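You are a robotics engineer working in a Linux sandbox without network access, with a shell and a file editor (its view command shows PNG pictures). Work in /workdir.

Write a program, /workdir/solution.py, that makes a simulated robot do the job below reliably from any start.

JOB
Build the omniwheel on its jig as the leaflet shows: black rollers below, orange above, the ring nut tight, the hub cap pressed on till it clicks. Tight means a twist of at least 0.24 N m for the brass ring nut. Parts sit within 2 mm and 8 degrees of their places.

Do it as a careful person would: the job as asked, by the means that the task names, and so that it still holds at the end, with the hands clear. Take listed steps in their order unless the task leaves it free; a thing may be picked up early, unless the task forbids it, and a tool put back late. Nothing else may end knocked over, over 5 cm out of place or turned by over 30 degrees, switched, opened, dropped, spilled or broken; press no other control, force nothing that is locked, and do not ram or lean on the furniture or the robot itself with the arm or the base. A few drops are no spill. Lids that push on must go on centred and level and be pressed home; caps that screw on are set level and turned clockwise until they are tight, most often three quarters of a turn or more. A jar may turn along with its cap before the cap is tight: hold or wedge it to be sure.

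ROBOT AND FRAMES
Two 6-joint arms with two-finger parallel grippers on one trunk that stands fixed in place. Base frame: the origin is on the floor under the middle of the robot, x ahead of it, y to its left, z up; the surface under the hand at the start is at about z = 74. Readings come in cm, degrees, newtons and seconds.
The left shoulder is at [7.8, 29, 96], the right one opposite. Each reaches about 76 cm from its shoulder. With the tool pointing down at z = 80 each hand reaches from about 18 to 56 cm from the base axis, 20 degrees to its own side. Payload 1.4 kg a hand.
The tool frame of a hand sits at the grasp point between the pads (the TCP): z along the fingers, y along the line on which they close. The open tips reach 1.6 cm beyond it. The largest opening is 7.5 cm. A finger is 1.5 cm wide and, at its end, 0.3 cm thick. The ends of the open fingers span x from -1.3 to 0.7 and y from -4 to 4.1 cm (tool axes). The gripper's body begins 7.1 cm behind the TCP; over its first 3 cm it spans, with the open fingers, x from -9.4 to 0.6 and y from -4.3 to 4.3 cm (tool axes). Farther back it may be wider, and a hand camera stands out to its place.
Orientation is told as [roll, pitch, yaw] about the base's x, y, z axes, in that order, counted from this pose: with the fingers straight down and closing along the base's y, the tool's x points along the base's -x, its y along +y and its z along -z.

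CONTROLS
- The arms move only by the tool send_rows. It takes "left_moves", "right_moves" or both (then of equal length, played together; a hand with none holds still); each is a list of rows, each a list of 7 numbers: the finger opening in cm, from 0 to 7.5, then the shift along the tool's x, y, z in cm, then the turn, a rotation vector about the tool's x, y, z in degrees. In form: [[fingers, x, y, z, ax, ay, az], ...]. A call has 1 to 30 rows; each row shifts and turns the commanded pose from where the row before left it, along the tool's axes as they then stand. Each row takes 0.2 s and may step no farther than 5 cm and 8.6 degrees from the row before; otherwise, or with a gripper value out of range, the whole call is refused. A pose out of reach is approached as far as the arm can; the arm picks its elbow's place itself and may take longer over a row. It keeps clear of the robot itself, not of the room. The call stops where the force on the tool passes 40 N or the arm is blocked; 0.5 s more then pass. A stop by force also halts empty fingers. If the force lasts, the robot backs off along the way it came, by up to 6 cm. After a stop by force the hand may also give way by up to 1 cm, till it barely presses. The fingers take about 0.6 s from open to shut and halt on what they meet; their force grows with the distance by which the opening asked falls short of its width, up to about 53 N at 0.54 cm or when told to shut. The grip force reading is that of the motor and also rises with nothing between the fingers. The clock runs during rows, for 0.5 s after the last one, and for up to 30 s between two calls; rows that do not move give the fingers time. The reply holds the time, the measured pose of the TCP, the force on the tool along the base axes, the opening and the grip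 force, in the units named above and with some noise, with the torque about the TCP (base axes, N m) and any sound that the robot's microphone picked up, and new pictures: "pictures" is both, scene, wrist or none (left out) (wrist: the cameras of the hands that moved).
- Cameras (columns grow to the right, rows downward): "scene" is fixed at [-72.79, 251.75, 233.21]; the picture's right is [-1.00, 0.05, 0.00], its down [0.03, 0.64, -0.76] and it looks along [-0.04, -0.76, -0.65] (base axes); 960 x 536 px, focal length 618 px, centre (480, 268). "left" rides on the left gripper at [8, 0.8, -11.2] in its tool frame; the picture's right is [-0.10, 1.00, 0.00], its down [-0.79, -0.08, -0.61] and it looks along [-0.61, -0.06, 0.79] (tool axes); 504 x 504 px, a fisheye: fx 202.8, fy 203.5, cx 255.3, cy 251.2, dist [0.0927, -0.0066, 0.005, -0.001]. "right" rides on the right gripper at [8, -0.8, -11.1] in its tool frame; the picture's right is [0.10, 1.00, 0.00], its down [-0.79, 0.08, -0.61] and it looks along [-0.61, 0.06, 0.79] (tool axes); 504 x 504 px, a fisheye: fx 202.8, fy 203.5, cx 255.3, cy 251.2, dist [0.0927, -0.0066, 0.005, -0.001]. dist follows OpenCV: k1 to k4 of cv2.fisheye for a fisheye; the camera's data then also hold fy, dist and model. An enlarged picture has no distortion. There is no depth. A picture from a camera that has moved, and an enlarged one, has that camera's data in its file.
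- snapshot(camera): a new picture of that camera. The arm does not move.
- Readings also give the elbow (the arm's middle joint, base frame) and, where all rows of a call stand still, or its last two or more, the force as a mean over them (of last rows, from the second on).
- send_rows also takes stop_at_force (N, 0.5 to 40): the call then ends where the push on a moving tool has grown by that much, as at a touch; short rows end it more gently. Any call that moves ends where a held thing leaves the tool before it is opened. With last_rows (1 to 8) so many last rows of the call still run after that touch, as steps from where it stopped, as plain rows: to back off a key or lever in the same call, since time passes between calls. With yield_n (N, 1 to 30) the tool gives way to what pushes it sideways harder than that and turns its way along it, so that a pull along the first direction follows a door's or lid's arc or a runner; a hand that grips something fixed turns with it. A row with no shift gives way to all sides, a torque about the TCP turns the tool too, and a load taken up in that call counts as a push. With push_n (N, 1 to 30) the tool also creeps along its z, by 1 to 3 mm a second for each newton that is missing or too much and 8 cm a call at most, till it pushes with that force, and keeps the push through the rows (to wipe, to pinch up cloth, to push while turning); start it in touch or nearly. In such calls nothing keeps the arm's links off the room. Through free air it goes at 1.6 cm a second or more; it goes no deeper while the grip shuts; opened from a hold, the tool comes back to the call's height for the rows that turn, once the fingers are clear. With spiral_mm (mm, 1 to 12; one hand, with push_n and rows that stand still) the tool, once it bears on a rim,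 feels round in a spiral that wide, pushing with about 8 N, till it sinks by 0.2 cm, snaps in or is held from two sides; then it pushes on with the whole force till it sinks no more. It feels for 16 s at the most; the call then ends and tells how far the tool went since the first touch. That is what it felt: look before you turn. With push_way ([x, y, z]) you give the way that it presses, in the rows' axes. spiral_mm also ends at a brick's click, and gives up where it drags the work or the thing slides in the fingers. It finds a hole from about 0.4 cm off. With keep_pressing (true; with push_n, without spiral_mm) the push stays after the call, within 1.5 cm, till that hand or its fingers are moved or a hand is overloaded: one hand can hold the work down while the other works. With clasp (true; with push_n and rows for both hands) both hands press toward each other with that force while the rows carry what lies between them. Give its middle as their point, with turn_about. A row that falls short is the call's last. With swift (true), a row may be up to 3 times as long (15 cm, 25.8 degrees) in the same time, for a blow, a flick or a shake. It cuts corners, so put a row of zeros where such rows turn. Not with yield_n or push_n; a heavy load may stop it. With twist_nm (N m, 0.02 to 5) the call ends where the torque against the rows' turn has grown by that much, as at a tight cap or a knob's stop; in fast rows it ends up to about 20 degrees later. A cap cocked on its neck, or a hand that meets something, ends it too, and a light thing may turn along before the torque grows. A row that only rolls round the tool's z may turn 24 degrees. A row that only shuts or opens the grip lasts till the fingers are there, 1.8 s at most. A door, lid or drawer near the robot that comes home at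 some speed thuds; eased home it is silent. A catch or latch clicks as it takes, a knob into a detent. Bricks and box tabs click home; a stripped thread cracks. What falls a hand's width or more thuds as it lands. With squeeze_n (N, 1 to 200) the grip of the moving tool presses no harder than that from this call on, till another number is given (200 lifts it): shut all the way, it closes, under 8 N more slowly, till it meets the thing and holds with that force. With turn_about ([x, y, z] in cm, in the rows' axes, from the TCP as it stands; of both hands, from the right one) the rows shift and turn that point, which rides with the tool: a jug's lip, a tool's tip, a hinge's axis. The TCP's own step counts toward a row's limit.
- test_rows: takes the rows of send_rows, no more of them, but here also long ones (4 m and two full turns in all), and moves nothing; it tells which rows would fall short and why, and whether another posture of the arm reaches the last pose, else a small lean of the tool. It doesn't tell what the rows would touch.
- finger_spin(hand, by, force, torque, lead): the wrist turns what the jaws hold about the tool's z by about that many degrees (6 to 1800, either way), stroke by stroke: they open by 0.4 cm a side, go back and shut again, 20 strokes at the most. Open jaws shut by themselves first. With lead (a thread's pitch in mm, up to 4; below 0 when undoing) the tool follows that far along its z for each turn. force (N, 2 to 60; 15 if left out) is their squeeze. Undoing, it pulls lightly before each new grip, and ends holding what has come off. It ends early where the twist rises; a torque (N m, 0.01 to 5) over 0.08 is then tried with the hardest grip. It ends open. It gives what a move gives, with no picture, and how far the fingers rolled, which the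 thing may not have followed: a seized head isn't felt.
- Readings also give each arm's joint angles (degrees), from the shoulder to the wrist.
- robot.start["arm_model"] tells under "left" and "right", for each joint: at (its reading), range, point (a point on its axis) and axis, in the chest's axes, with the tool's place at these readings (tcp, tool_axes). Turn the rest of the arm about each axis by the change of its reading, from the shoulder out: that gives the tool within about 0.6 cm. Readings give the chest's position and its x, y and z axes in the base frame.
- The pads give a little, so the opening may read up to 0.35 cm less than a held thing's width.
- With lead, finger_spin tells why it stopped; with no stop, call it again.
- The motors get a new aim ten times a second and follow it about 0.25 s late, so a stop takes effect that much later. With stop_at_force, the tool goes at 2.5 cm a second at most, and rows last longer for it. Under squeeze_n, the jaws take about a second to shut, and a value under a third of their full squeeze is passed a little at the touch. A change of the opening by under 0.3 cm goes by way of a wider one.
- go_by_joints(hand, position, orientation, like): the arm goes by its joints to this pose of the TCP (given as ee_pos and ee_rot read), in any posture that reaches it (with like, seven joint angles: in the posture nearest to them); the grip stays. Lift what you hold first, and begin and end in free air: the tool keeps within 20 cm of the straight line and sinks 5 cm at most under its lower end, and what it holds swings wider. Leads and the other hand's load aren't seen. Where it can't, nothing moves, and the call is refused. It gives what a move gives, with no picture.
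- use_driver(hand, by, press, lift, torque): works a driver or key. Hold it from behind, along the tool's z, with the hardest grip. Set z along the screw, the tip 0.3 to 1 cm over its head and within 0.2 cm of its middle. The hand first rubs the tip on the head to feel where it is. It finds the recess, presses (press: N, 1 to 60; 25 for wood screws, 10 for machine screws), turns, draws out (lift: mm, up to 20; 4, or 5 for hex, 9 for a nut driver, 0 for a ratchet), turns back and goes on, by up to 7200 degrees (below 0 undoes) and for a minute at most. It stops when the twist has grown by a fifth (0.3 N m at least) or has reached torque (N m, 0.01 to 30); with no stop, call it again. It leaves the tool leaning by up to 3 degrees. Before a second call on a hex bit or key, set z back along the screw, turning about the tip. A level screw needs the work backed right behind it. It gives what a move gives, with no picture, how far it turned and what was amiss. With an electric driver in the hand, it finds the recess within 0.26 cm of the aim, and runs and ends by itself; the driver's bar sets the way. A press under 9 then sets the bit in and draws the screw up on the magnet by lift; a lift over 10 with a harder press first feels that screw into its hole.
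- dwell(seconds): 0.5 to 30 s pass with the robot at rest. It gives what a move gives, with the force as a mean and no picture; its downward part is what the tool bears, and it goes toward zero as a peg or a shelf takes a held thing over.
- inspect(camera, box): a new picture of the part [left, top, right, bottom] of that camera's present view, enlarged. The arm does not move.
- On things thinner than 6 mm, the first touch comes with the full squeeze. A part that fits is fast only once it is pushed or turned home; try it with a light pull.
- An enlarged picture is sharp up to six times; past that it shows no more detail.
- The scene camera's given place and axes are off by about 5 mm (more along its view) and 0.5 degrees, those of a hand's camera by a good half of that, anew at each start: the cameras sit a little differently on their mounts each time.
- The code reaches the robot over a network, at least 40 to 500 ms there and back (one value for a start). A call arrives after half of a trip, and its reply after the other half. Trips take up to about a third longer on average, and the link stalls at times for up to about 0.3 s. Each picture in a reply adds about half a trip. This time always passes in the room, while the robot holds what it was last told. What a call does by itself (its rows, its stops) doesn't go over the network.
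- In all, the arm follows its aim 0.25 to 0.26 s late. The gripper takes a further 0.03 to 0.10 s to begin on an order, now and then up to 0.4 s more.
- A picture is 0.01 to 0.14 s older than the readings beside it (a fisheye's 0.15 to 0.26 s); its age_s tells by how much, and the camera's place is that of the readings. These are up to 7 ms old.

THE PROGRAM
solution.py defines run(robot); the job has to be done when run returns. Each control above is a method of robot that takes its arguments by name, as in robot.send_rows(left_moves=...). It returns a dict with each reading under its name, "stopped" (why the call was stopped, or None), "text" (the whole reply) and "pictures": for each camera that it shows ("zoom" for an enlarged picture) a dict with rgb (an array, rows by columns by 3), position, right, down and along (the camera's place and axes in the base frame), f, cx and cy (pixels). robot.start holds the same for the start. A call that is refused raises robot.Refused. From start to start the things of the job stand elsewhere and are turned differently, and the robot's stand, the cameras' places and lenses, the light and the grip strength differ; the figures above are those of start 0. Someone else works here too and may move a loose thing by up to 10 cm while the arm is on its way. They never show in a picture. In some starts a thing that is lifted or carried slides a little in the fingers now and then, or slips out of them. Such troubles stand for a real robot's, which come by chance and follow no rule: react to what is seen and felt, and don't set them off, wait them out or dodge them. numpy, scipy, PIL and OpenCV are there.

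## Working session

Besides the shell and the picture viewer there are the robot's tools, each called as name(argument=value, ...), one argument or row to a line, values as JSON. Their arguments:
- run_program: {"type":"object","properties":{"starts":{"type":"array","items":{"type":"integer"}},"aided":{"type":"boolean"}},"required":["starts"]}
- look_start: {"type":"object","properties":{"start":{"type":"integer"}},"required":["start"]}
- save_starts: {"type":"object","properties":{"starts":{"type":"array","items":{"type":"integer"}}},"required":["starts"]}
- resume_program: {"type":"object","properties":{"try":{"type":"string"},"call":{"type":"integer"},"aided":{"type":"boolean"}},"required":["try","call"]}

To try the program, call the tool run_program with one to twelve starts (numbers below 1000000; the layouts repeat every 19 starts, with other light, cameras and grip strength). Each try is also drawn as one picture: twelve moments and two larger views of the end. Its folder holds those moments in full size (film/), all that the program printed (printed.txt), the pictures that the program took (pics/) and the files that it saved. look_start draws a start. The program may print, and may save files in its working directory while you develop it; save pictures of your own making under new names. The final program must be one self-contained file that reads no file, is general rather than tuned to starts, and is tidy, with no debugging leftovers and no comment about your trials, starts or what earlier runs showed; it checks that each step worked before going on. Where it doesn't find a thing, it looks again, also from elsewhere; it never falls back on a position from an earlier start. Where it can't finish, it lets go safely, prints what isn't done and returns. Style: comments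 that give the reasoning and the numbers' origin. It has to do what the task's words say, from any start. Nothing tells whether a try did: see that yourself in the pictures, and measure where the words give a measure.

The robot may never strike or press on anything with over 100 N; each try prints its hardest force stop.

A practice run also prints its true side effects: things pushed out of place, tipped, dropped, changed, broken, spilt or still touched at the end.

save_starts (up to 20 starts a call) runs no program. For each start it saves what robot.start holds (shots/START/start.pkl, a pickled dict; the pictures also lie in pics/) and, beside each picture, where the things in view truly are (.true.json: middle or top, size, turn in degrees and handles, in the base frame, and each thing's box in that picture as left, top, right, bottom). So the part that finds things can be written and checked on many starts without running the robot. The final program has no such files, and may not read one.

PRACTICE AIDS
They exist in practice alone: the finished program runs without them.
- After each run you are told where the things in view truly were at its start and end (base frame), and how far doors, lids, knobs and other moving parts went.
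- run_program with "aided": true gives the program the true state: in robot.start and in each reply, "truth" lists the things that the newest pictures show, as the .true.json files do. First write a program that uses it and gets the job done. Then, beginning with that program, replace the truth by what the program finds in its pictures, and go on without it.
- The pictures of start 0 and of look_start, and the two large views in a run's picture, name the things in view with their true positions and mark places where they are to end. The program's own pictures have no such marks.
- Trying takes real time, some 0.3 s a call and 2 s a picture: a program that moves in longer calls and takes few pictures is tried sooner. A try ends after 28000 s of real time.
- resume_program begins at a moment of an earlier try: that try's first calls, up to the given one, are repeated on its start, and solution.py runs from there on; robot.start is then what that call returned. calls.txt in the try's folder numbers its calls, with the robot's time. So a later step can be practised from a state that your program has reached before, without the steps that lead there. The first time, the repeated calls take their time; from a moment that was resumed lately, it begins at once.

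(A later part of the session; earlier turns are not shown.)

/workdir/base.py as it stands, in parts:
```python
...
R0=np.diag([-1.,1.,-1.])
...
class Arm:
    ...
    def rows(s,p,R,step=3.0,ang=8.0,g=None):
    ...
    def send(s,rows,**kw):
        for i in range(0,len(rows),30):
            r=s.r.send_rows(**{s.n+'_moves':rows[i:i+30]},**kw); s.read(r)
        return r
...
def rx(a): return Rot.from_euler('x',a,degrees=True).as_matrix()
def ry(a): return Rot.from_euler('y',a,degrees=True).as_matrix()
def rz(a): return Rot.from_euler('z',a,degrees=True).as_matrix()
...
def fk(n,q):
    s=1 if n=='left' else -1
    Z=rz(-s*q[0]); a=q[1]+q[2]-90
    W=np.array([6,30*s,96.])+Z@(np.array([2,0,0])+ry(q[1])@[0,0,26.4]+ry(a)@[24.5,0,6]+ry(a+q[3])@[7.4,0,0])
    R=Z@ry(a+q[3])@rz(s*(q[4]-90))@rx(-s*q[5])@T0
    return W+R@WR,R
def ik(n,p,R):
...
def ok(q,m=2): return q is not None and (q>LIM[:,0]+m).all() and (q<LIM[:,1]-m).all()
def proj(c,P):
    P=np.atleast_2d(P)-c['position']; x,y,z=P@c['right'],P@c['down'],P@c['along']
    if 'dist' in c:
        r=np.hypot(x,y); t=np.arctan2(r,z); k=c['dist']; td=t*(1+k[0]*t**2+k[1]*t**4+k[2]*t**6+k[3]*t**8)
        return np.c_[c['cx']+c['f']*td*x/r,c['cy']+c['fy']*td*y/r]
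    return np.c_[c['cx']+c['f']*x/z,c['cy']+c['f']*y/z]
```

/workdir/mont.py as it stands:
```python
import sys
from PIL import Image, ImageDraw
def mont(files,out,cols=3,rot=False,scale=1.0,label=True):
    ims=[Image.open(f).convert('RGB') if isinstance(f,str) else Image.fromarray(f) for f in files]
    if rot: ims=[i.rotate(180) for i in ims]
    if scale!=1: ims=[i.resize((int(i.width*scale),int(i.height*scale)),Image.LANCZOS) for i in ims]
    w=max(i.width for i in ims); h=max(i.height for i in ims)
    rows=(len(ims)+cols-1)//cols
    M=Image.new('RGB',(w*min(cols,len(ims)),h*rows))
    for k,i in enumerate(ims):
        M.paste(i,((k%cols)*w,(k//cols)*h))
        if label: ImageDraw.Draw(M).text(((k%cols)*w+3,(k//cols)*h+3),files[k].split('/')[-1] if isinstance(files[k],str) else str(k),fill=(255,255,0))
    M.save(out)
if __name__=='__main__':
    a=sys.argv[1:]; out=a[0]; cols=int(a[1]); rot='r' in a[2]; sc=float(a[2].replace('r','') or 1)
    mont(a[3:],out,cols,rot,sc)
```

View /workdir/my/m.png

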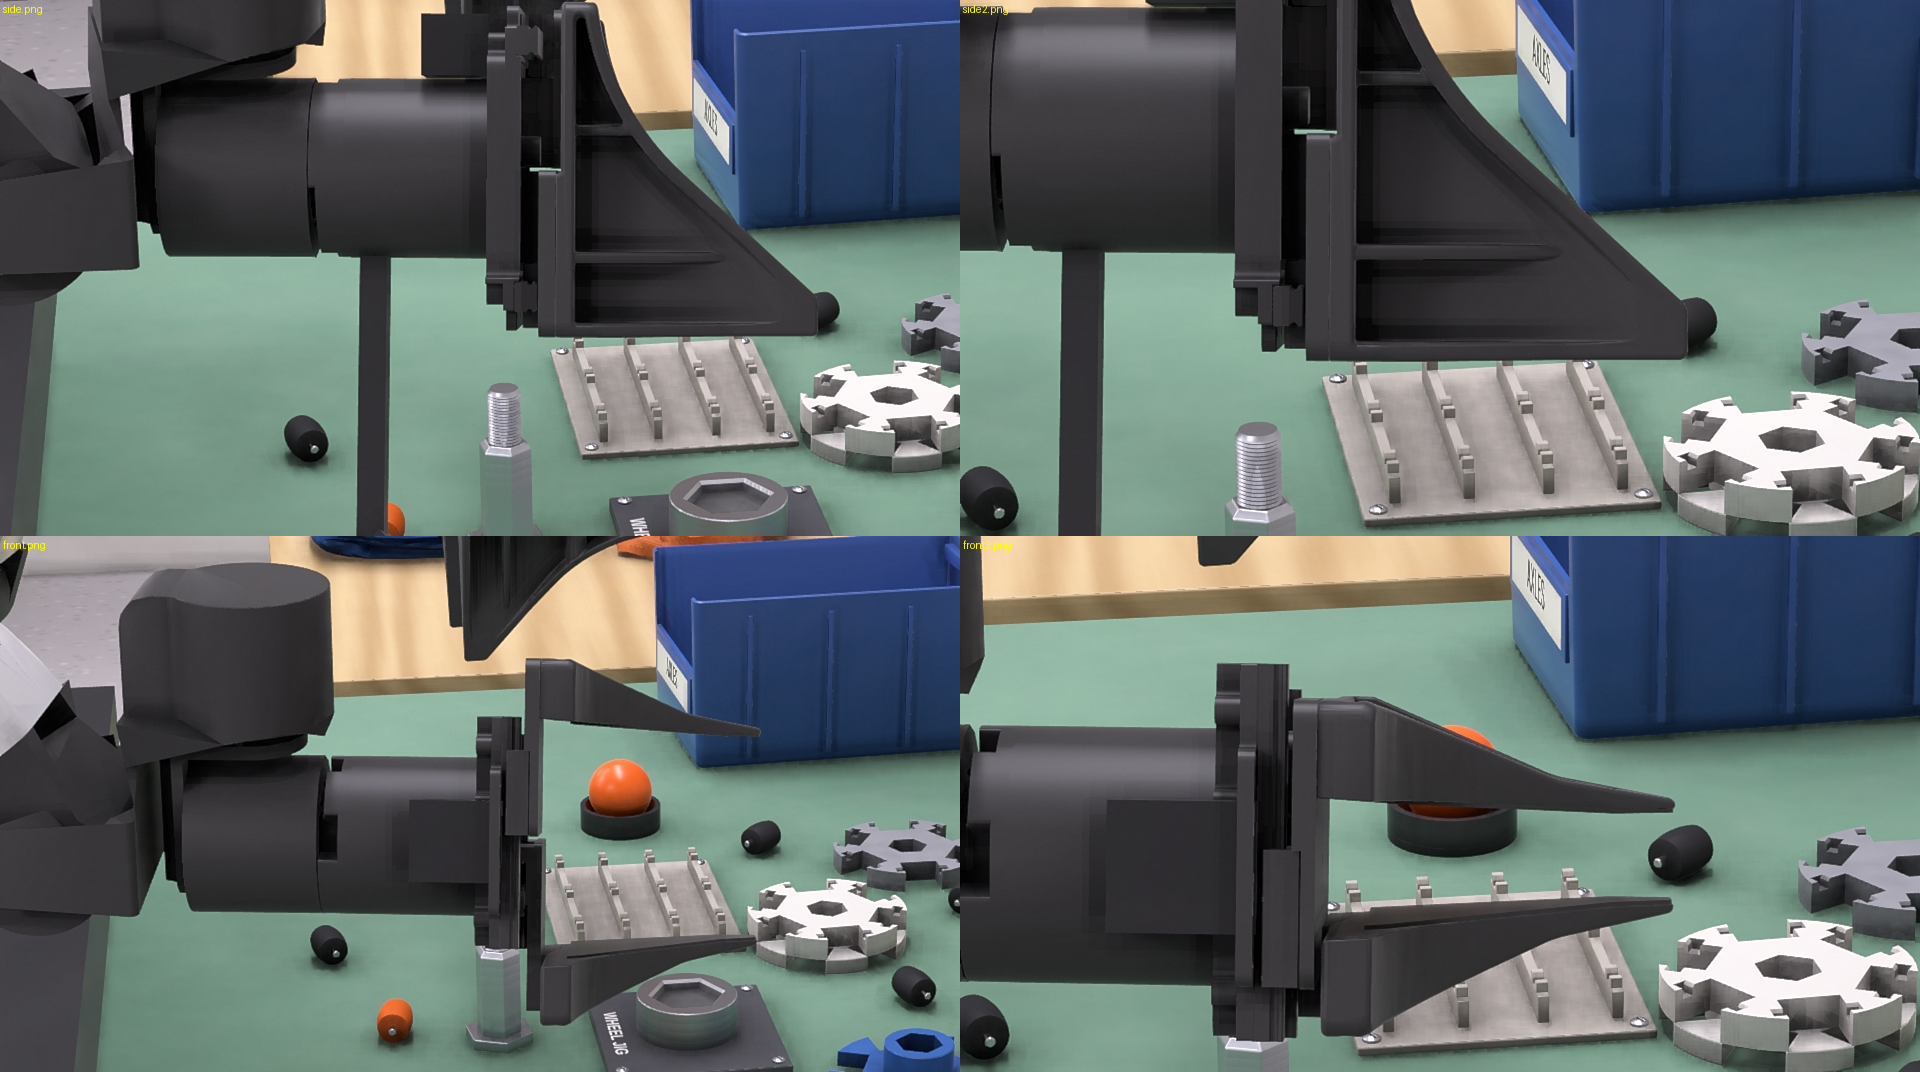

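View /workdir/my/m2.png

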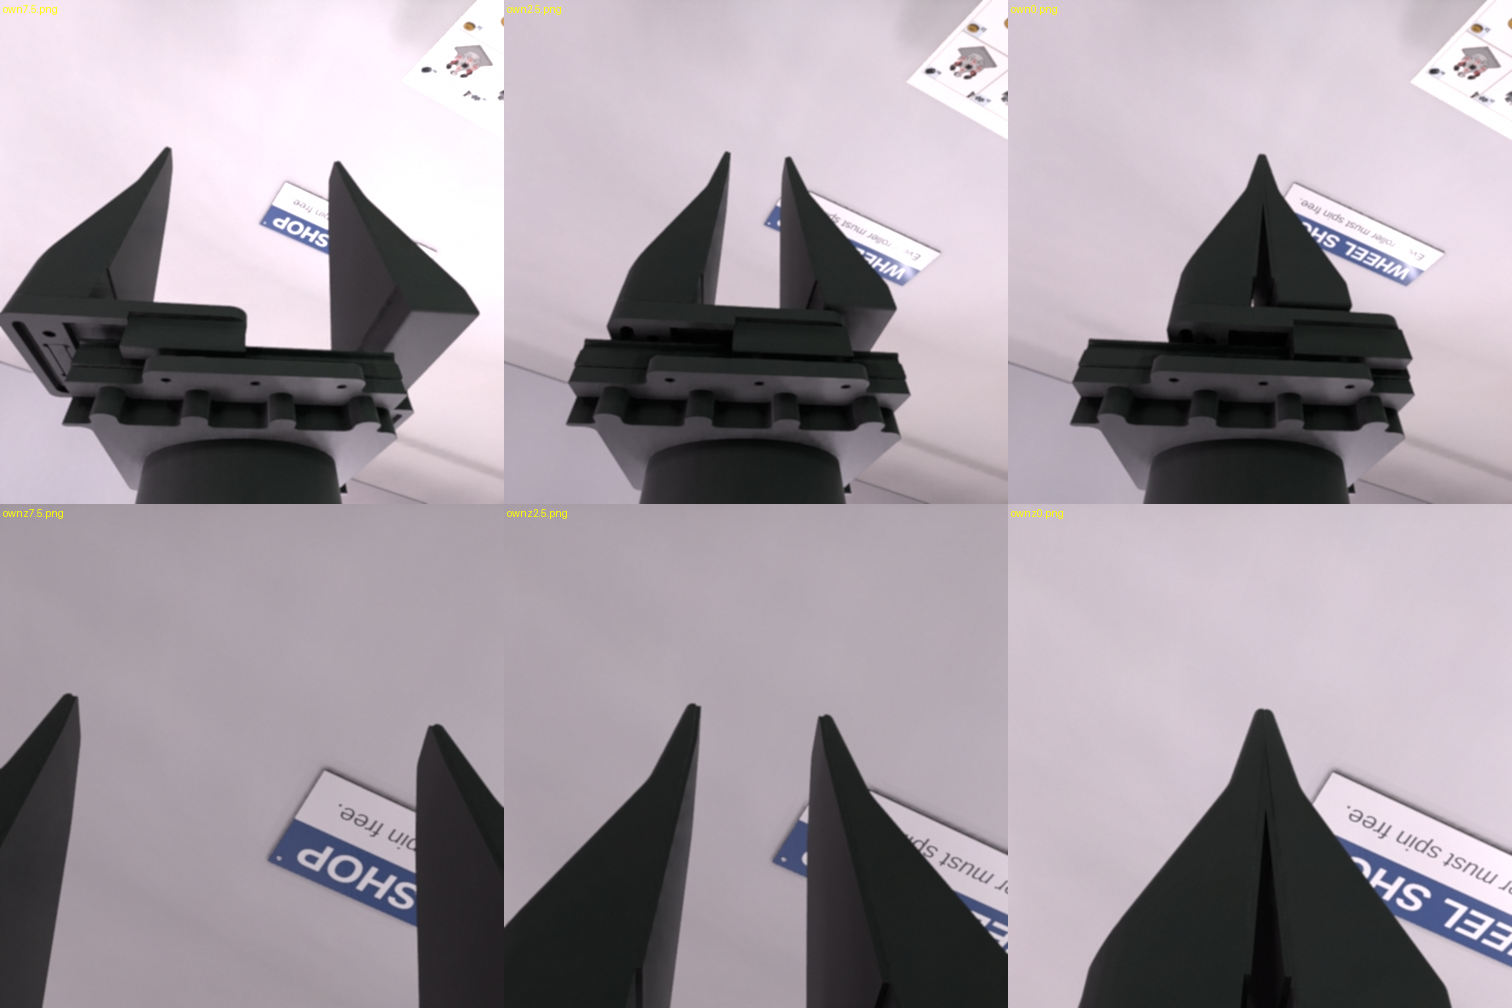

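```bash
cd /workdir; cat base.py > solution.py; cat >> solution.py <<'EOF'
def run(robot):
    A={n:Arm(robot,n) for n in ['left','right']}
    out=[]
    rng=np.random.default_rng(1)
    X={}
    for n,a in A.items():
        c=robot.start['pictures'][n]; X[n]=(a.R.T@(c['position']-a.p),a.R.T@np.c_[c['right'],c['down'],c['along']])
    def cam(n):
        a=A[n]; c=dict(robot.start['pictures'][n]); c['position']=a.p+a.R@X[n][0]; M=a.R@X[n][1]; c['right'],c['down'],c['along']=M.T; return c
    def jgo(n,p,R):
        a=A[n]; q0=ik(n,a.cp,a.cR); q1=ik(n,p,R); rows=[]
        m=int(np.ceil(np.abs(q1-q0).max()/6))
        for k in range(1,m+1): rows+=a.rows(*fk(n,q0+(q1-q0)*k/m),step=4.9,ang=8.5)
        rows+=[[7.5,0,0,0,0,0,0]]*2
        r=a.send(rows)
    def look(n,name,P,cnt,rad):
        a=A[n]; k=0
        for tries in range(3000):
            if k>=cnt: break
            yaw=rng.uniform(-110,110); pitch=rng.uniform(-5,45); dist=rng.uniform(22,34)
            R=rz(yaw)@ry(-pitch)@rx(rng.uniform(-25,25))@R0
            off=np.array([8,0,-11.1])+dist*np.array([-np.sin(.22),0,np.cos(.22)])
            p=np.array(P)-R@off; q=ik(n,p,R)
            if not ok(q,6) or p[2]<88 or q[2]<35: continue
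            k+=1
            jgo(n,p,R)
            u=proj(cam(n),np.array(P))[0]; h=max(42,203*rad/dist)
            r=robot.inspect(camera=n,box=[int(u[0]-h),int(u[1]-h),int(u[0]+h),int(u[1]+h)])
            out.append(dict(r['pictures']['zoom'],name=name,hand=n,p=a.p,R=a.R,q=a.q,qc=q,P=P,F=a.F))
    jgo('right',np.array([25,-40,100.]),R0)
    jgo('left',np.array([30,14,100.]),R0)
    look('left','jig',[48,10,75.5],24,8.5)
    look('left','white',[60.3,24.7,75],3,6.5)
    look('left','grey',[74.6,32,75],3,6.5)
    look('left','hub',[60.4,8.2,78],3,6)
    jgo('left',np.array([25,40,100.]),R0)
    look('right','jig',[48,10,75.5],16,8.5)
    look('right','blue',[60,-1.3,75],3,6.5)
    pickle.dump(out,open('out.pkl','wb'))
    # small joint steps
    jgo('right',np.array([25,-40,100.]),R0)
    n='left'; a=A[n]; log=[]
    jgo(n,np.array([46,10,88.]),rz(-20)@ry(-15)@R0)
    q0=ik(n,a.cp,a.cR)
    for j in range(6):
        for d in [.2,.4,.6,.8,1,1.2,1.3,1.35,1.4,1.2,1,.8,.6,.4,.2,0,-.2,-.3,-.35,-.4,0]:
            q=q0.copy(); q[j]+=d
            r=a.send(a.rows(*fk(n,q))+[[7.5,0,0,0,0,0,0]]); log.append((j,d,q,a.q,a.p,a.R,r['left_elbow'],r['clock'],a.F))
    pickle.dump(log,open('log.pkl','wb'))
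EOF
```

```text
(no output)
```

run_program(
  starts=[0],
)

```text
start 0: the program ran to its end; ended at 348 s after 235 calls; force stops 0; side effects: none; picture: runs/006_start0/film.png
truly, at the start (base frame, cm): wheel hub middle [60.4, 8.2, 78.2], turned -154.0 degrees; grey lower disc middle [74.6, 32.0, 74.6], turned -1.0 degrees; white middle disc middle [60.3, 24.7, 75.1], turned 103.0 degrees; blue top disc middle [60.0, -1.3, 75.3], turned -87.0 degrees; black barrel roller middle [35.8, 6.2, 75.0], turned 169.0 degrees; black barrel roller middle [59.1, 36.0, 75.0], turned -117.0 degrees; black barrel roller middle [52.9, 11.5, 75.8], turned -1.0 degrees; black barrel roller middle [58.8, 15.4, 75.0], turned 119.0 degrees; black barrel roller middle [57.5, 41.9, 75.0], turned -35.0 degrees; orange barrel roller middle [70.1, -1.9, 75.0], turned -172.0 degrees; orange barrel roller middle [51.3, -28.9, 75.0], turned 74.0 degrees; orange barrel roller middle [57.0, -17.2, 75.0], turned -19.0 degrees; orange barrel roller middle [33.8, -14.8, 75.0], turned -138.0 degrees; orange barrel roller middle [59.0, -27.6, 75.0], turned 57.0 degrees; orange barrel roller middle [38.8, 10.9, 75.0], turned -120.0 degrees; brass ring nut middle [50.1, -19.3, 74.4], turned -64.0 degrees
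truly, at the end (base frame, cm): wheel hub middle [60.4, 8.2, 78.2], turned -154.0 degrees; grey lower disc middle [74.6, 32.0, 74.6], turned -1.0 degrees; white middle disc middle [60.3, 24.7, 75.1], turned 103.0 degrees; blue top disc middle [60.0, -1.3, 75.3], turned -87.0 degrees; black barrel roller middle [35.8, 6.2, 75.0], turned 169.0 degrees; black barrel roller middle [52.9, 11.5, 75.8], turned -1.0 degrees; black barrel roller middle [58.8, 15.4, 75.0], turned 119.0 degrees; black barrel roller middle [46.3, -0.6, 75.0], turned -13.0 degrees; black barrel roller middle [57.5, 41.9, 75.0], turned -35.0 degrees; orange barrel roller middle [70.1, -1.9, 75.0], turned -172.0 degrees; orange barrel roller middle [51.3, -28.9, 75.0], turned 74.0 degrees; orange barrel roller middle [33.8, -14.8, 75.0], turned -138.0 degrees; orange barrel roller middle [59.0, -27.6, 75.0], turned 57.0 degrees; orange barrel roller middle [38.8, 10.9, 75.0], turned -120.0 degrees; brass ring nut middle [50.1, -19.3, 74.4], turned -64.0 degrees; red hub cap middle [32.3, -4.6, 74.6], turned 111.0 degrees
```

```bash
cd /workdir; ls -la --time-style=full-iso runs/006_start0 | head -20; df -h . | tail -1; python3 - <<'EOF'
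import pickle,numpy as np
from base import *
np.set_printoptions(precision=2,suppress=True,linewidth=220)
log=pickle.load(open('runs/006_start0/log.pkl','rb'))
for j in range(6):
    L=[l for l in log if l[0]==j]
    q0=L[0][2][j]-L[0][1]
    print('joint',j,q0)
    print(np.array([l[1] for l in L]))
    print(np.array([np.delete(l[3],2)[j]-q0 for l in L]))
    print(np.array([ik('left',l[4],l[5])[j]-q0 for l in L]))
print(np.diff([l[7] for l in log])[:20])
from mont import mont
o=pickle.load(open('runs/006_start0/out.pkl','rb'))
mont([c['rgb'] for c in o],'my/m.png',9,scale=0.4)
EOF
```

```text
total 39864
drwxr-xr-x 4 agent agent     4096 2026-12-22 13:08:08.675302756 +0000 .
drwxr-xr-x 7 agent agent     4096 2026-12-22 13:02:55.863316804 +0000 ..
-rw-r--r-- 1 agent agent     4904 1970-01-01 00:00:00.000000000 +0000 calls.txt
drwxr-xr-x 2 agent agent     4096 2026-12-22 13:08:08.643302758 +0000 film
-rw-r--r-- 1 agent agent  1060082 1970-01-01 00:00:00.000000000 +0000 film.png
-rw-r--r-- 1 agent agent    54134 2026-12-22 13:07:07.479305504 +0000 log.pkl
-rw-r--r-- 1 agent agent 39666385 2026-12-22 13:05:47.243309108 +0000 out.pkl
drwxr-xr-x 2 agent agent     4096 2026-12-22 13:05:47.194128102 +0000 pics
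-rw-r--r-- 1 agent agent        0 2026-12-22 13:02:56.201613121 +0000 printed.txt
-rw-r--r-- 1 agent agent     5710 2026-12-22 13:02:55.872181919 +0000 solution.py
/dev/vda        252G  1.6G   80G   2% /
joint 0 26.57298327521206
[ 0.2   0.4   0.6   0.8   1.    1.2   1.3   1.35  1.4   1.2   1.    0.8   0.6   0.4   0.2   0.   -0.2  -0.3  -0.35 -0.4   0.  ]
[ 0.13  0.33  0.53  0.73  0.93  1.13  1.23  1.23  1.23  1.13  1.03  0.93  0.83  0.63  0.33  0.23 -0.07 -0.17 -0.27 -0.27 -0.07]
[ 0.17  0.29  0.56  0.69  0.88  1.1   1.21  1.21  1.21  1.12  0.99  0.92  0.76  0.59  0.33  0.21 -0.13 -0.17 -0.32 -0.32 -0.13]
joint 1 37.23760056666227
[ 0.2   0.4   0.6   0.8   1.    1.2   1.3   1.35  1.4   1.2   1.    0.8   0.6   0.4   0.2   0.   -0.2  -0.3  -0.35 -0.4   0.  ]
[0.46 0.36 0.36 0.86 0.76 1.06 1.16 1.26 1.26 1.26 1.26 1.26 1.06 1.06 1.06 1.06 0.36 0.36 0.36 0.36 0.36]
[0.43 0.33 0.37 0.86 0.86 1.08 1.28 1.3  1.28 1.22 1.22 1.31 1.13 1.09 1.06 1.07 0.32 0.43 0.4  0.41 0.45]
joint 2 77.1804587358565
[ 0.2   0.4   0.6   0.8   1.    1.2   1.3   1.35  1.4   1.2   1.    0.8   0.6   0.4   0.2   0.   -0.2  -0.3  -0.35 -0.4   0.  ]
[-0.18  0.12  0.22  0.52  0.22  0.62  0.82  0.82  0.82  0.82  0.22  0.22 -0.08 -0.28 -0.68 -0.68 -0.98 -1.28 -1.28 -1.28 -0.98]
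[-0.18  0.13  0.13  0.51  0.23  0.54  0.86  0.83  0.83  0.8   0.13  0.22 -0.04 -0.26 -0.72 -0.59 -0.96 -1.24 -1.44 -1.26 -0.89]
joint 3 50.67613550404599
[ 0.2   0.4   0.6   0.8   1.    1.2   1.3   1.35  1.4   1.2   1.    0.8   0.6   0.4   0.2   0.   -0.2  -0.3  -0.35 -0.4   0.  ]
[0.62 0.62 0.62 1.02 1.12 1.12 1.92 1.92 1.92 1.52 1.52 1.52 1.12 1.12 0.52 0.52 0.52 0.42 0.42 0.42 0.22]
[0.69 0.64 0.63 1.01 1.24 1.07 1.82 1.84 1.84 1.6  1.62 1.57 1.15 1.01 0.54 0.61 0.55 0.48 0.33 0.32 0.32]
joint 4 91.69773259966593
[ 0.2   0.4   0.6   0.8   1.    1.2   1.3   1.35  1.4   1.2   1.    0.8   0.6   0.4   0.2   0.   -0.2  -0.3  -0.35 -0.4   0.  ]
[0.1 0.1 0.6 0.6 0.6 1.  1.  1.  1.  1.  1.  1.  0.7 0.7 0.7 0.3 0.1 0.2 0.1 0.2 0.1]
[0.09 0.06 0.57 0.57 0.56 1.09 1.08 1.08 1.09 1.09 0.99 0.99 0.69 0.71 0.73 0.29 0.11 0.1  0.1  0.1  0.1 ]
joint 5 6.350876144388038
[ 0.2   0.4   0.6   0.8   1.    1.2   1.3   1.35  1.4   1.2   1.    0.8   0.6   0.4   0.2   0.   -0.2  -0.3  -0.35 -0.4   0.  ]
[ 0.15  0.15  0.55  0.55  0.85  0.85  0.85  1.25  1.25  1.15  1.25  0.85  0.85  0.55  0.55  0.25 -0.05 -0.05 -0.05 -0.05 -0.05]
[ 0.08  0.09  0.54  0.55  0.8   0.79  0.84  1.25  1.26  1.21  1.21  0.82  0.82  0.51  0.51  0.23 -0.1  -0.12 -0.1  -0.13 -0.13]
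[1.1 1.  1.1 1.1 1.  1.1 1.  1.1 1.1 1.  1.1 1.  1.1 1.1 1.  1.1 1.  1.1 1.1 1. ]
```

View /workdir/my/m.png

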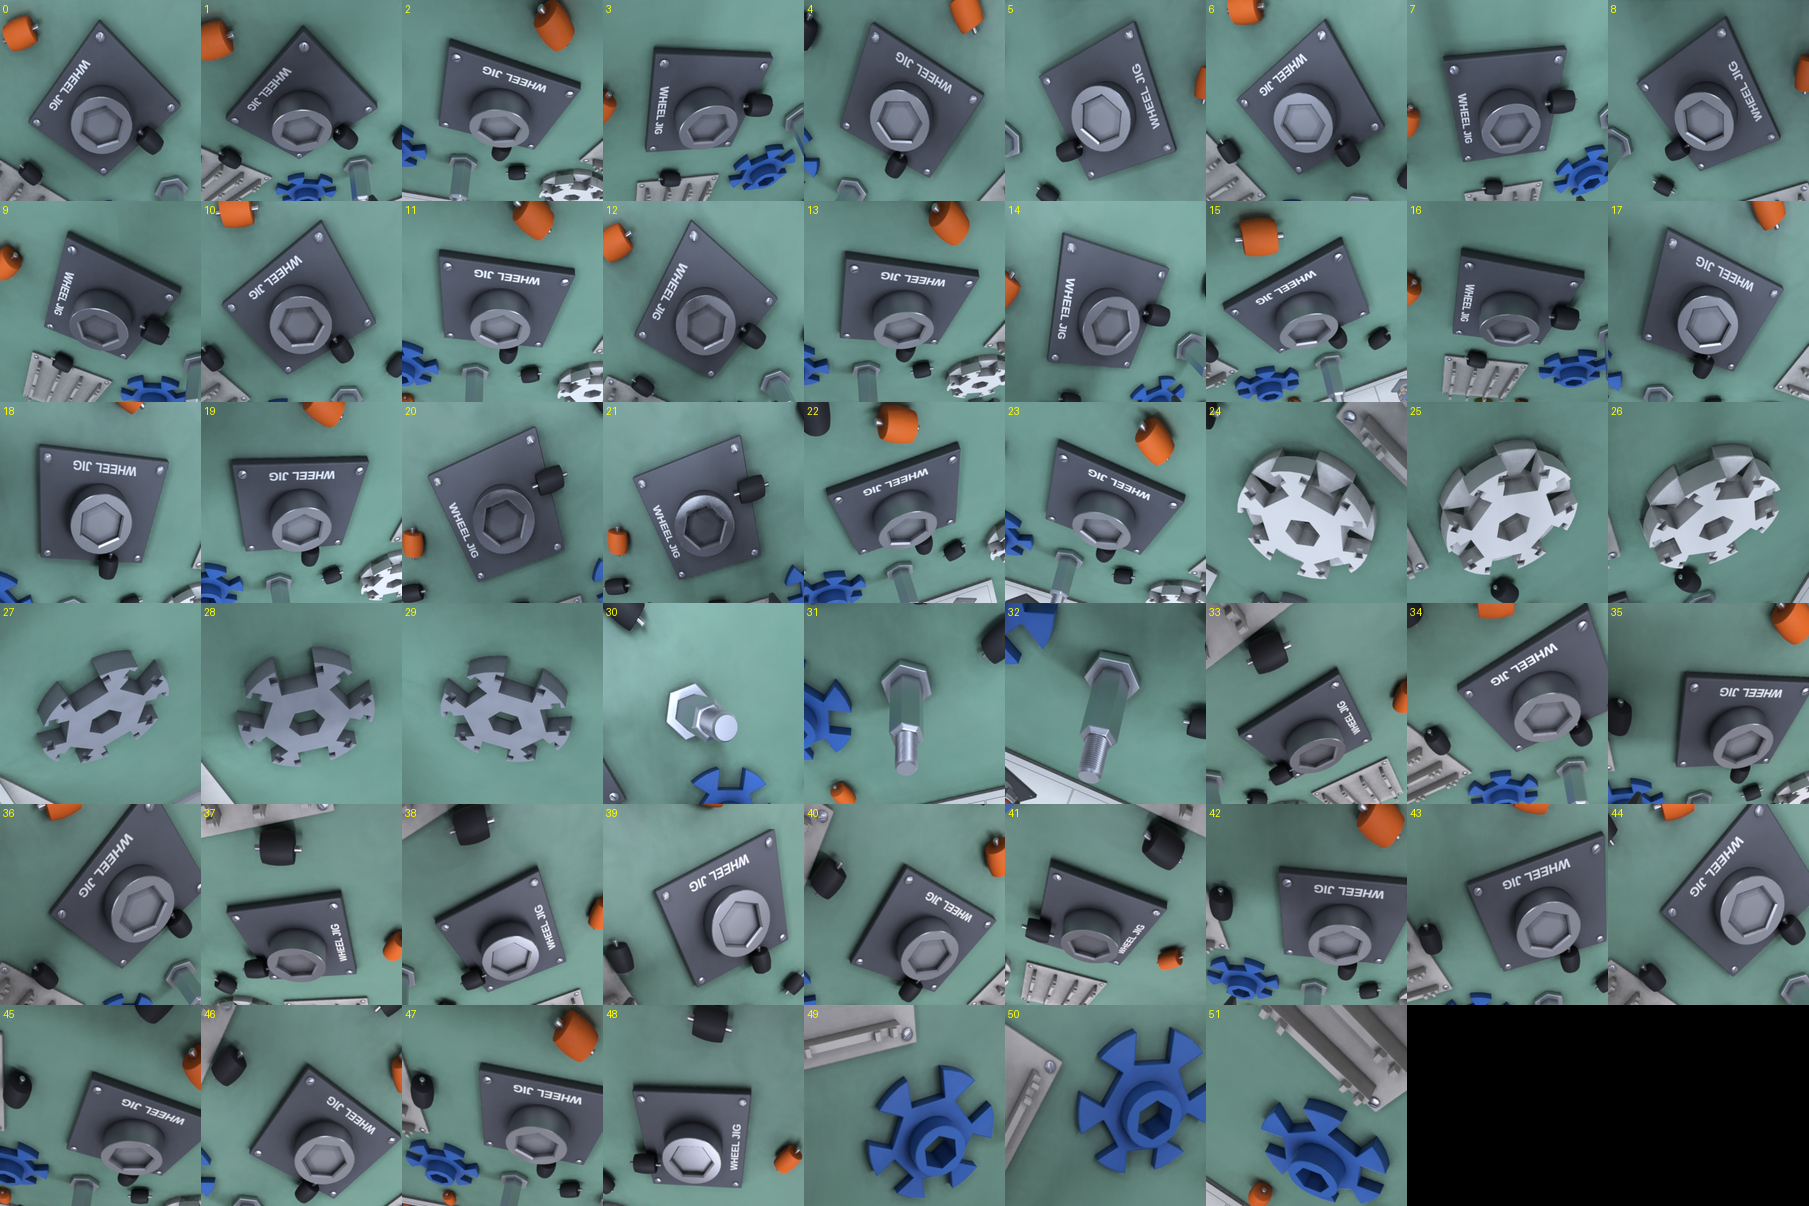

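```bash
cd /workdir; python3 - <<'EOF'
import pickle,numpy as np
from base import *
np.set_printoptions(precision=2,suppress=True,linewidth=220)
log=pickle.load(open('runs/006_start0/log.pkl','rb'))
for l in log[:90]:
    p,R=fk('left',l[2]); pm,Rm=fk('left',np.delete(l[3],2))
    print(l[0],'%5.2f'%l[1],'p',l[4],'err',l[4]-p,'dq',np.delete(l[3],2)-l[2],'F',l[8])
EOF
```

```text
0  0.20 p [45.95  9.84 88.06] err [ 0.02 -0.02  0.06] dq [-0.07  0.16 -0.38  0.32 -0.1   0.15] F [-1.6  0.4  0.6]
0  0.40 p [45.92  9.75 88.06] err [0.06 0.03 0.06] dq [-0.07  0.16 -0.38  0.32 -0.1  -0.05] F [-0.6  0.6  0. ]
0  0.60 p [45.83  9.56 88.07] err [ 0.04 -0.02  0.07] dq [-0.07  0.16 -0.38  0.32 -0.1   0.05] F [0.1 1.  0.5]
0  0.80 p [45.78  9.47 88.08] err [0.06 0.03 0.08] dq [-0.07  0.16 -0.38  0.32 -0.1   0.15] F [-1.4  0.5 -0.1]
0  1.00 p [45.71  9.34 88.07] err [0.07 0.04 0.07] dq [-0.07  0.16 -0.38  0.32 -0.1  -0.05] F [-0.1  0.4  0.1]
0  1.20 p [45.65  9.18 88.06] err [0.08 0.01 0.06] dq [-0.07  0.16 -0.38  0.32 -0.1   0.05] F [-1.1  0.6 -0.1]
0  1.30 p [45.61  9.1  88.07] err [0.07 0.   0.07] dq [-0.07  0.16 -0.38  0.32 -0.1   0.15] F [-1.3  0.8  0.2]
0  1.35 p [45.62  9.1  88.07] err [0.1  0.04 0.07] dq [-0.12  0.16 -0.38  0.32 -0.1   0.15] F [-0.3  0.7 -0.3]
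0  1.40 p [45.62  9.1  88.07] err [0.12 0.07 0.07] dq [-0.17  0.16 -0.38  0.32 -0.1   0.15] F [-1.1  0.2  0.3]
0  1.20 p [45.67  9.15 88.07] err [ 0.1  -0.02  0.07] dq [-0.07  0.16 -0.38  0.32 -0.1   0.05] F [-0.6 -0.6  0.2]
0  1.00 p [45.71  9.25 88.06] err [ 0.07 -0.05  0.06] dq [ 0.03  0.16 -0.38  0.22 -0.1   0.05] F [0.1 0.  0.1]
0  0.80 p [45.73  9.3  88.06] err [ 0.01 -0.14  0.06] dq [ 0.13  0.16 -0.38  0.22 -0.1  -0.05] F [-1.4  0.9 -0.4]
0  0.60 p [45.81  9.37 88.06] err [ 0.02 -0.21  0.06] dq [ 0.23  0.16 -0.38  0.22 -0.1   0.15] F [ 0.1 -0.6 -0.1]
0  0.40 p [45.86  9.49 88.06] err [ 0.   -0.23  0.06] dq [ 0.23  0.16 -0.38  0.22 -0.1   0.15] F [ 0.  -0.5 -0.2]
0  0.20 p [45.95  9.7  88.01] err [ 0.02 -0.16  0.01] dq [ 0.13  0.16 -0.38  0.22 -0.2  -0.05] F [-5.1  3.2 -0.6]
0  0.00 p [45.98  9.79 88.04] err [-0.02 -0.21  0.04] dq [ 0.23  0.16 -0.38  0.22 -0.1   0.15] F [-0.5 -0.7 -0.6]
0 -0.20 p [46.11 10.03 88.04] err [ 0.04 -0.11  0.04] dq [ 0.13  0.16 -0.38  0.22 -0.1   0.05] F [-0.7  0.6 -0.5]
0 -0.30 p [46.12 10.06 88.04] err [ 0.02 -0.15  0.04] dq [ 0.13  0.16 -0.38  0.22 -0.1   0.05] F [-0.2  0.2  0.5]
0 -0.35 p [46.17 10.16 88.04] err [ 0.05 -0.08  0.04] dq [ 0.08  0.16 -0.38  0.22 -0.1  -0.15] F [0.2 0.3 0.4]
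0 -0.40 p [46.17 10.16 88.04] err [ 0.03 -0.12  0.04] dq [ 0.13  0.16 -0.38  0.22 -0.1  -0.15] F [-0.2 -0.8 -0.4]
0  0.00 p [46.11 10.03 88.06] err [0.11 0.03 0.06] dq [-0.07  0.16 -0.38  0.22 -0.1  -0.05] F [ 0.1  0.5 -0.5]
1  0.20 p [46.   10.01 87.91] err [ 0.03 -0.    0.06] dq [-0.07  0.26 -0.58  0.52 -0.1  -0.05] F [-5.5  2.6 -0.4]
1  0.40 p [46.05 10.   87.94] err [ 0.1  -0.03  0.24] dq [-0.07 -0.04 -0.48  0.32  0.    0.05] F [0.7 0.2 0.9]
1  0.60 p [46.   10.03 87.77] err [ 0.08 -0.01  0.22] dq [-0.07 -0.24 -0.08  0.02  0.    0.05] F [-0.6 -0.3  0.3]
1  0.80 p [45.9   9.98 87.5 ] err [ 0.   -0.07  0.1 ] dq [ 0.13  0.06 -0.18  0.22  0.1   0.05] F [-2.   0.7 -0.2]
1  1.00 p [45.91 10.   87.5 ] err [ 0.04 -0.07  0.24] dq [ 0.03 -0.24 -0.18  0.22  0.1   0.05] F [-0.9  0.6  0.7]
1  1.20 p [45.94 10.11 87.32] err [0.1  0.03 0.21] dq [-0.07 -0.14 -0.28  0.22  0.    0.05] F [ 2.  -0.9  1.1]
1  1.30 p [45.99 10.14 87.26] err [0.16 0.05 0.23] dq [-0.17 -0.14 -0.28  0.22 -0.1   0.05] F [ 3.8 -1.6  0.8]
1  1.35 p [45.92 10.02 87.17] err [ 0.1  -0.07  0.17] dq [ 0.03 -0.09 -0.28  0.12  0.    0.05] F [ 0.1 -0.4  0. ]
1  1.40 p [45.91 10.02 87.17] err [ 0.1  -0.07  0.21] dq [ 0.03 -0.14 -0.28  0.12  0.    0.05] F [-1.  -0.1  0.8]
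1  1.20 p [45.89 10.04 87.16] err [ 0.05 -0.04  0.05] dq [ 0.03  0.06 -0.18  0.12  0.    0.05] F [ 1.4  1.  -0.9]
1  1.00 p [45.88 10.1  87.2 ] err [ 0.01  0.03 -0.06] dq [-0.07  0.26 -0.28  0.22  0.    0.05] F [-1.3  0.8 -0.6]
1  0.80 p [45.98 10.01 87.44] err [ 0.08 -0.04  0.04] dq [-0.07  0.46 -0.88  0.72  0.    0.05] F [-2.  -0.2 -0.2]
1  0.60 p [45.97 10.02 87.36] err [ 0.05 -0.02 -0.19] dq [ 0.03  0.46 -0.38  0.22  0.1   0.05] F [ 2.  -0.3 -0.2]
1  0.40 p [45.96 10.03 87.37] err [ 0.01  0.   -0.33] dq [ 0.03  0.66 -0.48  0.22  0.1   0.05] F [ 0.6 -0.6  0. ]
1  0.20 p [45.98 10.02 87.55] err [ 0.01  0.01 -0.3 ] dq [ 0.03  0.86 -0.78  0.62  0.1   0.05] F [ 3.6 -2.3  0.6]
1  0.00 p [45.99 10.04 87.53] err [-0.01  0.04 -0.47] dq [ 0.03  1.06 -0.78  0.52  0.1   0.05] F [ 1.3 -0.1  0.3]
1 -0.20 p [46.06  9.97 87.86] err [ 0.04 -0.02 -0.29] dq [ 0.03  0.56 -0.38  0.12  0.    0.05] F [ 1.6 -0.5 -0.4]
1 -0.30 p [46.06  9.97 87.85] err [ 0.02 -0.01 -0.37] dq [ 0.03  0.66 -0.38  0.12  0.    0.05] F [ 0.6 -0.9  0.2]
1 -0.35 p [46.06  9.97 87.9 ] err [ 0.02 -0.01 -0.36] dq [ 0.03  0.71 -0.48  0.32  0.    0.05] F [ 0.5  0.9 -1.1]
1 -0.40 p [46.06  9.96 87.9 ] err [ 0.01 -0.02 -0.4 ] dq [ 0.03  0.76 -0.48  0.32  0.    0.05] F [-0.5  0.5 -0.6]
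1  0.00 p [46.04 10.   87.88] err [ 0.04  0.   -0.12] dq [ 0.03  0.36 -0.38  0.32  0.    0.05] F [-1.2 -0.5  0.2]
2  0.20 p [45.99 10.02 87.82] err [ 0.08 -0.03 -0.09] dq [ 0.03  0.36 -0.38  0.12  0.    0.05] F [ 1.6 -0.4  0.6]
2  0.40 p [45.84 10.03 87.64] err [ 0.02 -0.06 -0.17] dq [ 0.03  0.36 -0.28  0.02  0.1   0.05] F [-0.9  1.  -0.4]
2  0.60 p [45.85 10.06 87.65] err [ 0.12 -0.08 -0.07] dq [ 0.03  0.36 -0.38  0.02  0.    0.05] F [ 0.6 -0.9  0.5]
2  0.80 p [45.79 10.22 87.5 ] err [ 0.15  0.04 -0.13] dq [-0.07  0.36 -0.28 -0.08  0.    0.05] F [-3.6  1.2 -0.3]
2  1.00 p [45.67 10.23 87.53] err [ 0.13  0.   -0.01] dq [-0.07  0.46 -0.78  0.52 -0.1   0.05] F [-1.1  0.5  0.2]
2  1.20 p [45.58 10.16 87.45] err [ 0.13 -0.11  0.  ] dq [ 0.03  0.36 -0.58  0.22  0.    0.05] F [ 1.2 -1.8  0.9]
2  1.30 p [45.5  10.25 87.29] err [ 0.09 -0.05 -0.11] dq [ 0.03  0.46 -0.48  0.22  0.    0.05] F [-1.3  0.8 -0.3]
2  1.35 p [45.5  10.24 87.3 ] err [ 0.12 -0.07 -0.08] dq [ 0.03  0.46 -0.53  0.22  0.    0.05] F [ 0.5 -1.1  0.2]
2  1.40 p [45.5  10.24 87.3 ] err [ 0.14 -0.08 -0.06] dq [ 0.03  0.46 -0.58  0.22  0.    0.05] F [ 0.4 -0.7  0.5]
2  1.20 p [45.51 10.25 87.31] err [ 0.06 -0.02 -0.14] dq [ 0.03  0.36 -0.38  0.22  0.    0.05] F [0.2 0.3 0.1]
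2  1.00 p [45.62 10.2  87.56] err [ 0.08 -0.03  0.02] dq [ 0.03  0.46 -0.78  0.62  0.    0.05] F [-1.5  0.3  0.5]
2  0.80 p [45.74 10.19 87.55] err [ 0.1   0.01 -0.08] dq [-0.07  0.46 -0.58  0.32  0.    0.05] F [-4.1  2.7 -0.6]
2  0.60 p [45.76 10.1  87.67] err [ 0.03 -0.04 -0.05] dq [ 0.03  0.46 -0.68  0.52  0.1   0.05] F [-1.3  0.2  0. ]
2  0.40 p [45.98 10.14 87.7 ] err [ 0.16  0.05 -0.11] dq [-0.17  0.56 -0.68  0.32  0.    0.05] F [-4.7  1.9  0.6]
2  0.20 p [45.96 10.02 87.9 ] err [ 0.05 -0.03 -0.01] dq [ 0.03  0.56 -0.88  0.72  0.1   0.05] F [-2.3  0.5 -0.4]
2  0.00 p [46.04  9.96 87.89] err [ 0.04 -0.04 -0.11] dq [ 0.03  0.56 -0.68  0.52  0.1   0.05] F [-1.   0.6 -0.3]
2 -0.20 p [46.14  9.98 88.04] err [ 0.05  0.03 -0.05] dq [ 0.03  0.56 -0.78  0.62  0.1   0.05] F [-0.7 -0.1 -0.5]
2 -0.30 p [46.28  9.97 88.23] err [0.14 0.04 0.09] dq [-0.07  0.46 -0.98  0.72  0.    0.05] F [ 3.6 -1.9  0.2]
2 -0.35 p [46.25  9.88 88.2 ] err [ 0.09 -0.04  0.04] dq [ 0.03  0.56 -0.93  0.72  0.1   0.05] F [-0.4  0.  -0.6]
2 -0.40 p [46.25  9.88 88.2 ] err [ 0.07 -0.03  0.01] dq [ 0.03  0.56 -0.88  0.72  0.1   0.05] F [-0.9  1.1 -0.1]
2  0.00 p [46.19  9.92 88.04] err [ 0.19 -0.08  0.04] dq [ 0.03  0.56 -0.98  0.42  0.1   0.05] F [ 1.4 -0.6  0.2]
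3  0.20 p [46.   10.01 87.91] err [ 0.08 -0.03 -0.08] dq [ 0.03  0.46 -0.68  0.42  0.    0.05] F [ 3.7 -1.9  1.3]
3  0.40 p [45.97 10.06 87.84] err [ 0.12 -0.02 -0.15] dq [-0.07  0.56 -0.58  0.22  0.    0.05] F [ 1.3 -1.   0.8]
3  0.60 p [45.96 10.05 87.84] err [ 0.19 -0.06 -0.14] dq [ 0.03  0.56 -0.58  0.02  0.1   0.05] F [ 1.  -0.8 -0.3]
3  0.80 p [45.64 10.13 87.76] err [-0.06 -0.02 -0.22] dq [ 0.13  0.46 -0.28  0.22  0.1   0.05] F [-5.8  2.4 -2.5]
3  1.00 p [45.69 10.17 87.85] err [ 0.07 -0.02 -0.12] dq [ 0.03  0.36 -0.38  0.12  0.1   0.05] F [ 0.4 -0.8 -1. ]
3  1.20 p [45.69 10.17 87.85] err [ 0.15 -0.06 -0.11] dq [ 0.03  0.36 -0.38 -0.08  0.1   0.05] F [ 0.1 -0.1 -0.1]
3  1.30 p [45.55 10.24 87.92] err [ 0.04 -0.01 -0.04] dq [-0.07  0.46 -0.68  0.62  0.    0.05] F [-0.8  0.6 -0.1]
3  1.35 p [45.56 10.26 87.93] err [ 0.07  0.   -0.03] dq [-0.07  0.46 -0.68  0.57  0.    0.05] F [-0.6 -1.4 -0.7]
3  1.40 p [45.56 10.26 87.93] err [ 0.09 -0.01 -0.03] dq [-0.07  0.46 -0.68  0.52  0.    0.05] F [-0.6 -0.6  0.9]
3  1.20 p [45.71 10.2  87.93] err [ 0.17 -0.03 -0.03] dq [ 0.03  0.46 -0.68  0.32  0.1   0.05] F [-0.3 -0.5 -0.3]
3  1.00 p [45.69 10.18 87.95] err [ 0.07 -0.01 -0.02] dq [ 0.03  0.46 -0.68  0.52  0.1   0.05] F [ 0.2 -0.4  0. ]
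3  0.80 p [45.73 10.13 87.96] err [ 0.03 -0.02 -0.02] dq [ 0.03  0.46 -0.78  0.72  0.1   0.05] F [-0.9  1.  -0.7]
3  0.60 p [45.83 10.07 87.93] err [ 0.06 -0.04 -0.05] dq [ 0.03  0.46 -0.68  0.52  0.1   0.05] F [-1.9  0.2  0.4]
3  0.40 p [45.83 10.06 87.94] err [-0.02 -0.02 -0.05] dq [ 0.13  0.46 -0.68  0.72  0.2   0.05] F [ 1.2 -0.3 -0.6]
3  0.20 p [45.89 10.01 87.91] err [-0.03 -0.03 -0.08] dq [ 0.03  0.36 -0.38  0.32  0.    0.05] F [-0.5 -0.3  0.4]
3  0.00 p [45.97 10.03 87.91] err [-0.03  0.03 -0.09] dq [ 0.03  0.36 -0.48  0.52  0.    0.05] F [-1.8  0.4  0. ]
3 -0.20 p [45.99 10.   87.93] err [-0.09  0.04 -0.08] dq [ 0.03  0.36 -0.48  0.72  0.1   0.05] F [0.2 1.2 0.6]
3 -0.30 p [46.05 10.01 87.94] err [-0.06  0.07 -0.07] dq [ 0.03  0.46 -0.58  0.72  0.1   0.05] F [-5.5  3.3  0.1]
3 -0.35 p [46.02  9.94 87.95] err [-0.11  0.01 -0.06] dq [ 0.13  0.36 -0.58  0.77  0.1   0.05] F [-1.3  1.3 -0.3]
3 -0.40 p [46.05  9.99 87.94] err [-0.1   0.07 -0.07] dq [ 0.03  0.36 -0.58  0.82  0.1   0.05] F [-1.2 -0.2 -0.4]
3  0.00 p [46.02  9.97 87.87] err [ 0.02 -0.03 -0.13] dq [ 0.03  0.36 -0.38  0.22  0.1   0.05] F [-0.2 -0.2  0.5]
4  0.20 p [46.04 10.   87.88] err [ 0.01 -0.05 -0.12] dq [ 0.03  0.36 -0.38  0.22 -0.1   0.05] F [-0.5  0.9 -0.3]
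4  0.40 p [46.07 10.08 87.88] err [ 0.02 -0.02 -0.12] dq [-0.07  0.36 -0.38  0.22 -0.3   0.05] F [-1.   0.4  0.3]
4  0.60 p [46.11 10.13 87.89] err [ 0.03 -0.03 -0.11] dq [ 0.03  0.36 -0.38  0.22  0.    0.05] F [ 1.2 -1.2  0.5]
4  0.80 p [46.11 10.13 87.88] err [ 0.01 -0.08 -0.12] dq [ 0.03  0.36 -0.38  0.22 -0.2   0.05] F [ 0.1 -1.3  0.6]
4  1.00 p [46.11 10.19 87.87] err [-0.02 -0.07 -0.13] dq [-0.07  0.36 -0.38  0.22 -0.4  -0.05] F [ 0.9 -0.5  0.2]
4  1.20 p [46.14 10.24 87.87] err [-0.01 -0.07 -0.13] dq [ 0.03  0.36 -0.38  0.22 -0.2   0.05] F [0.9 0.  0. ]
```

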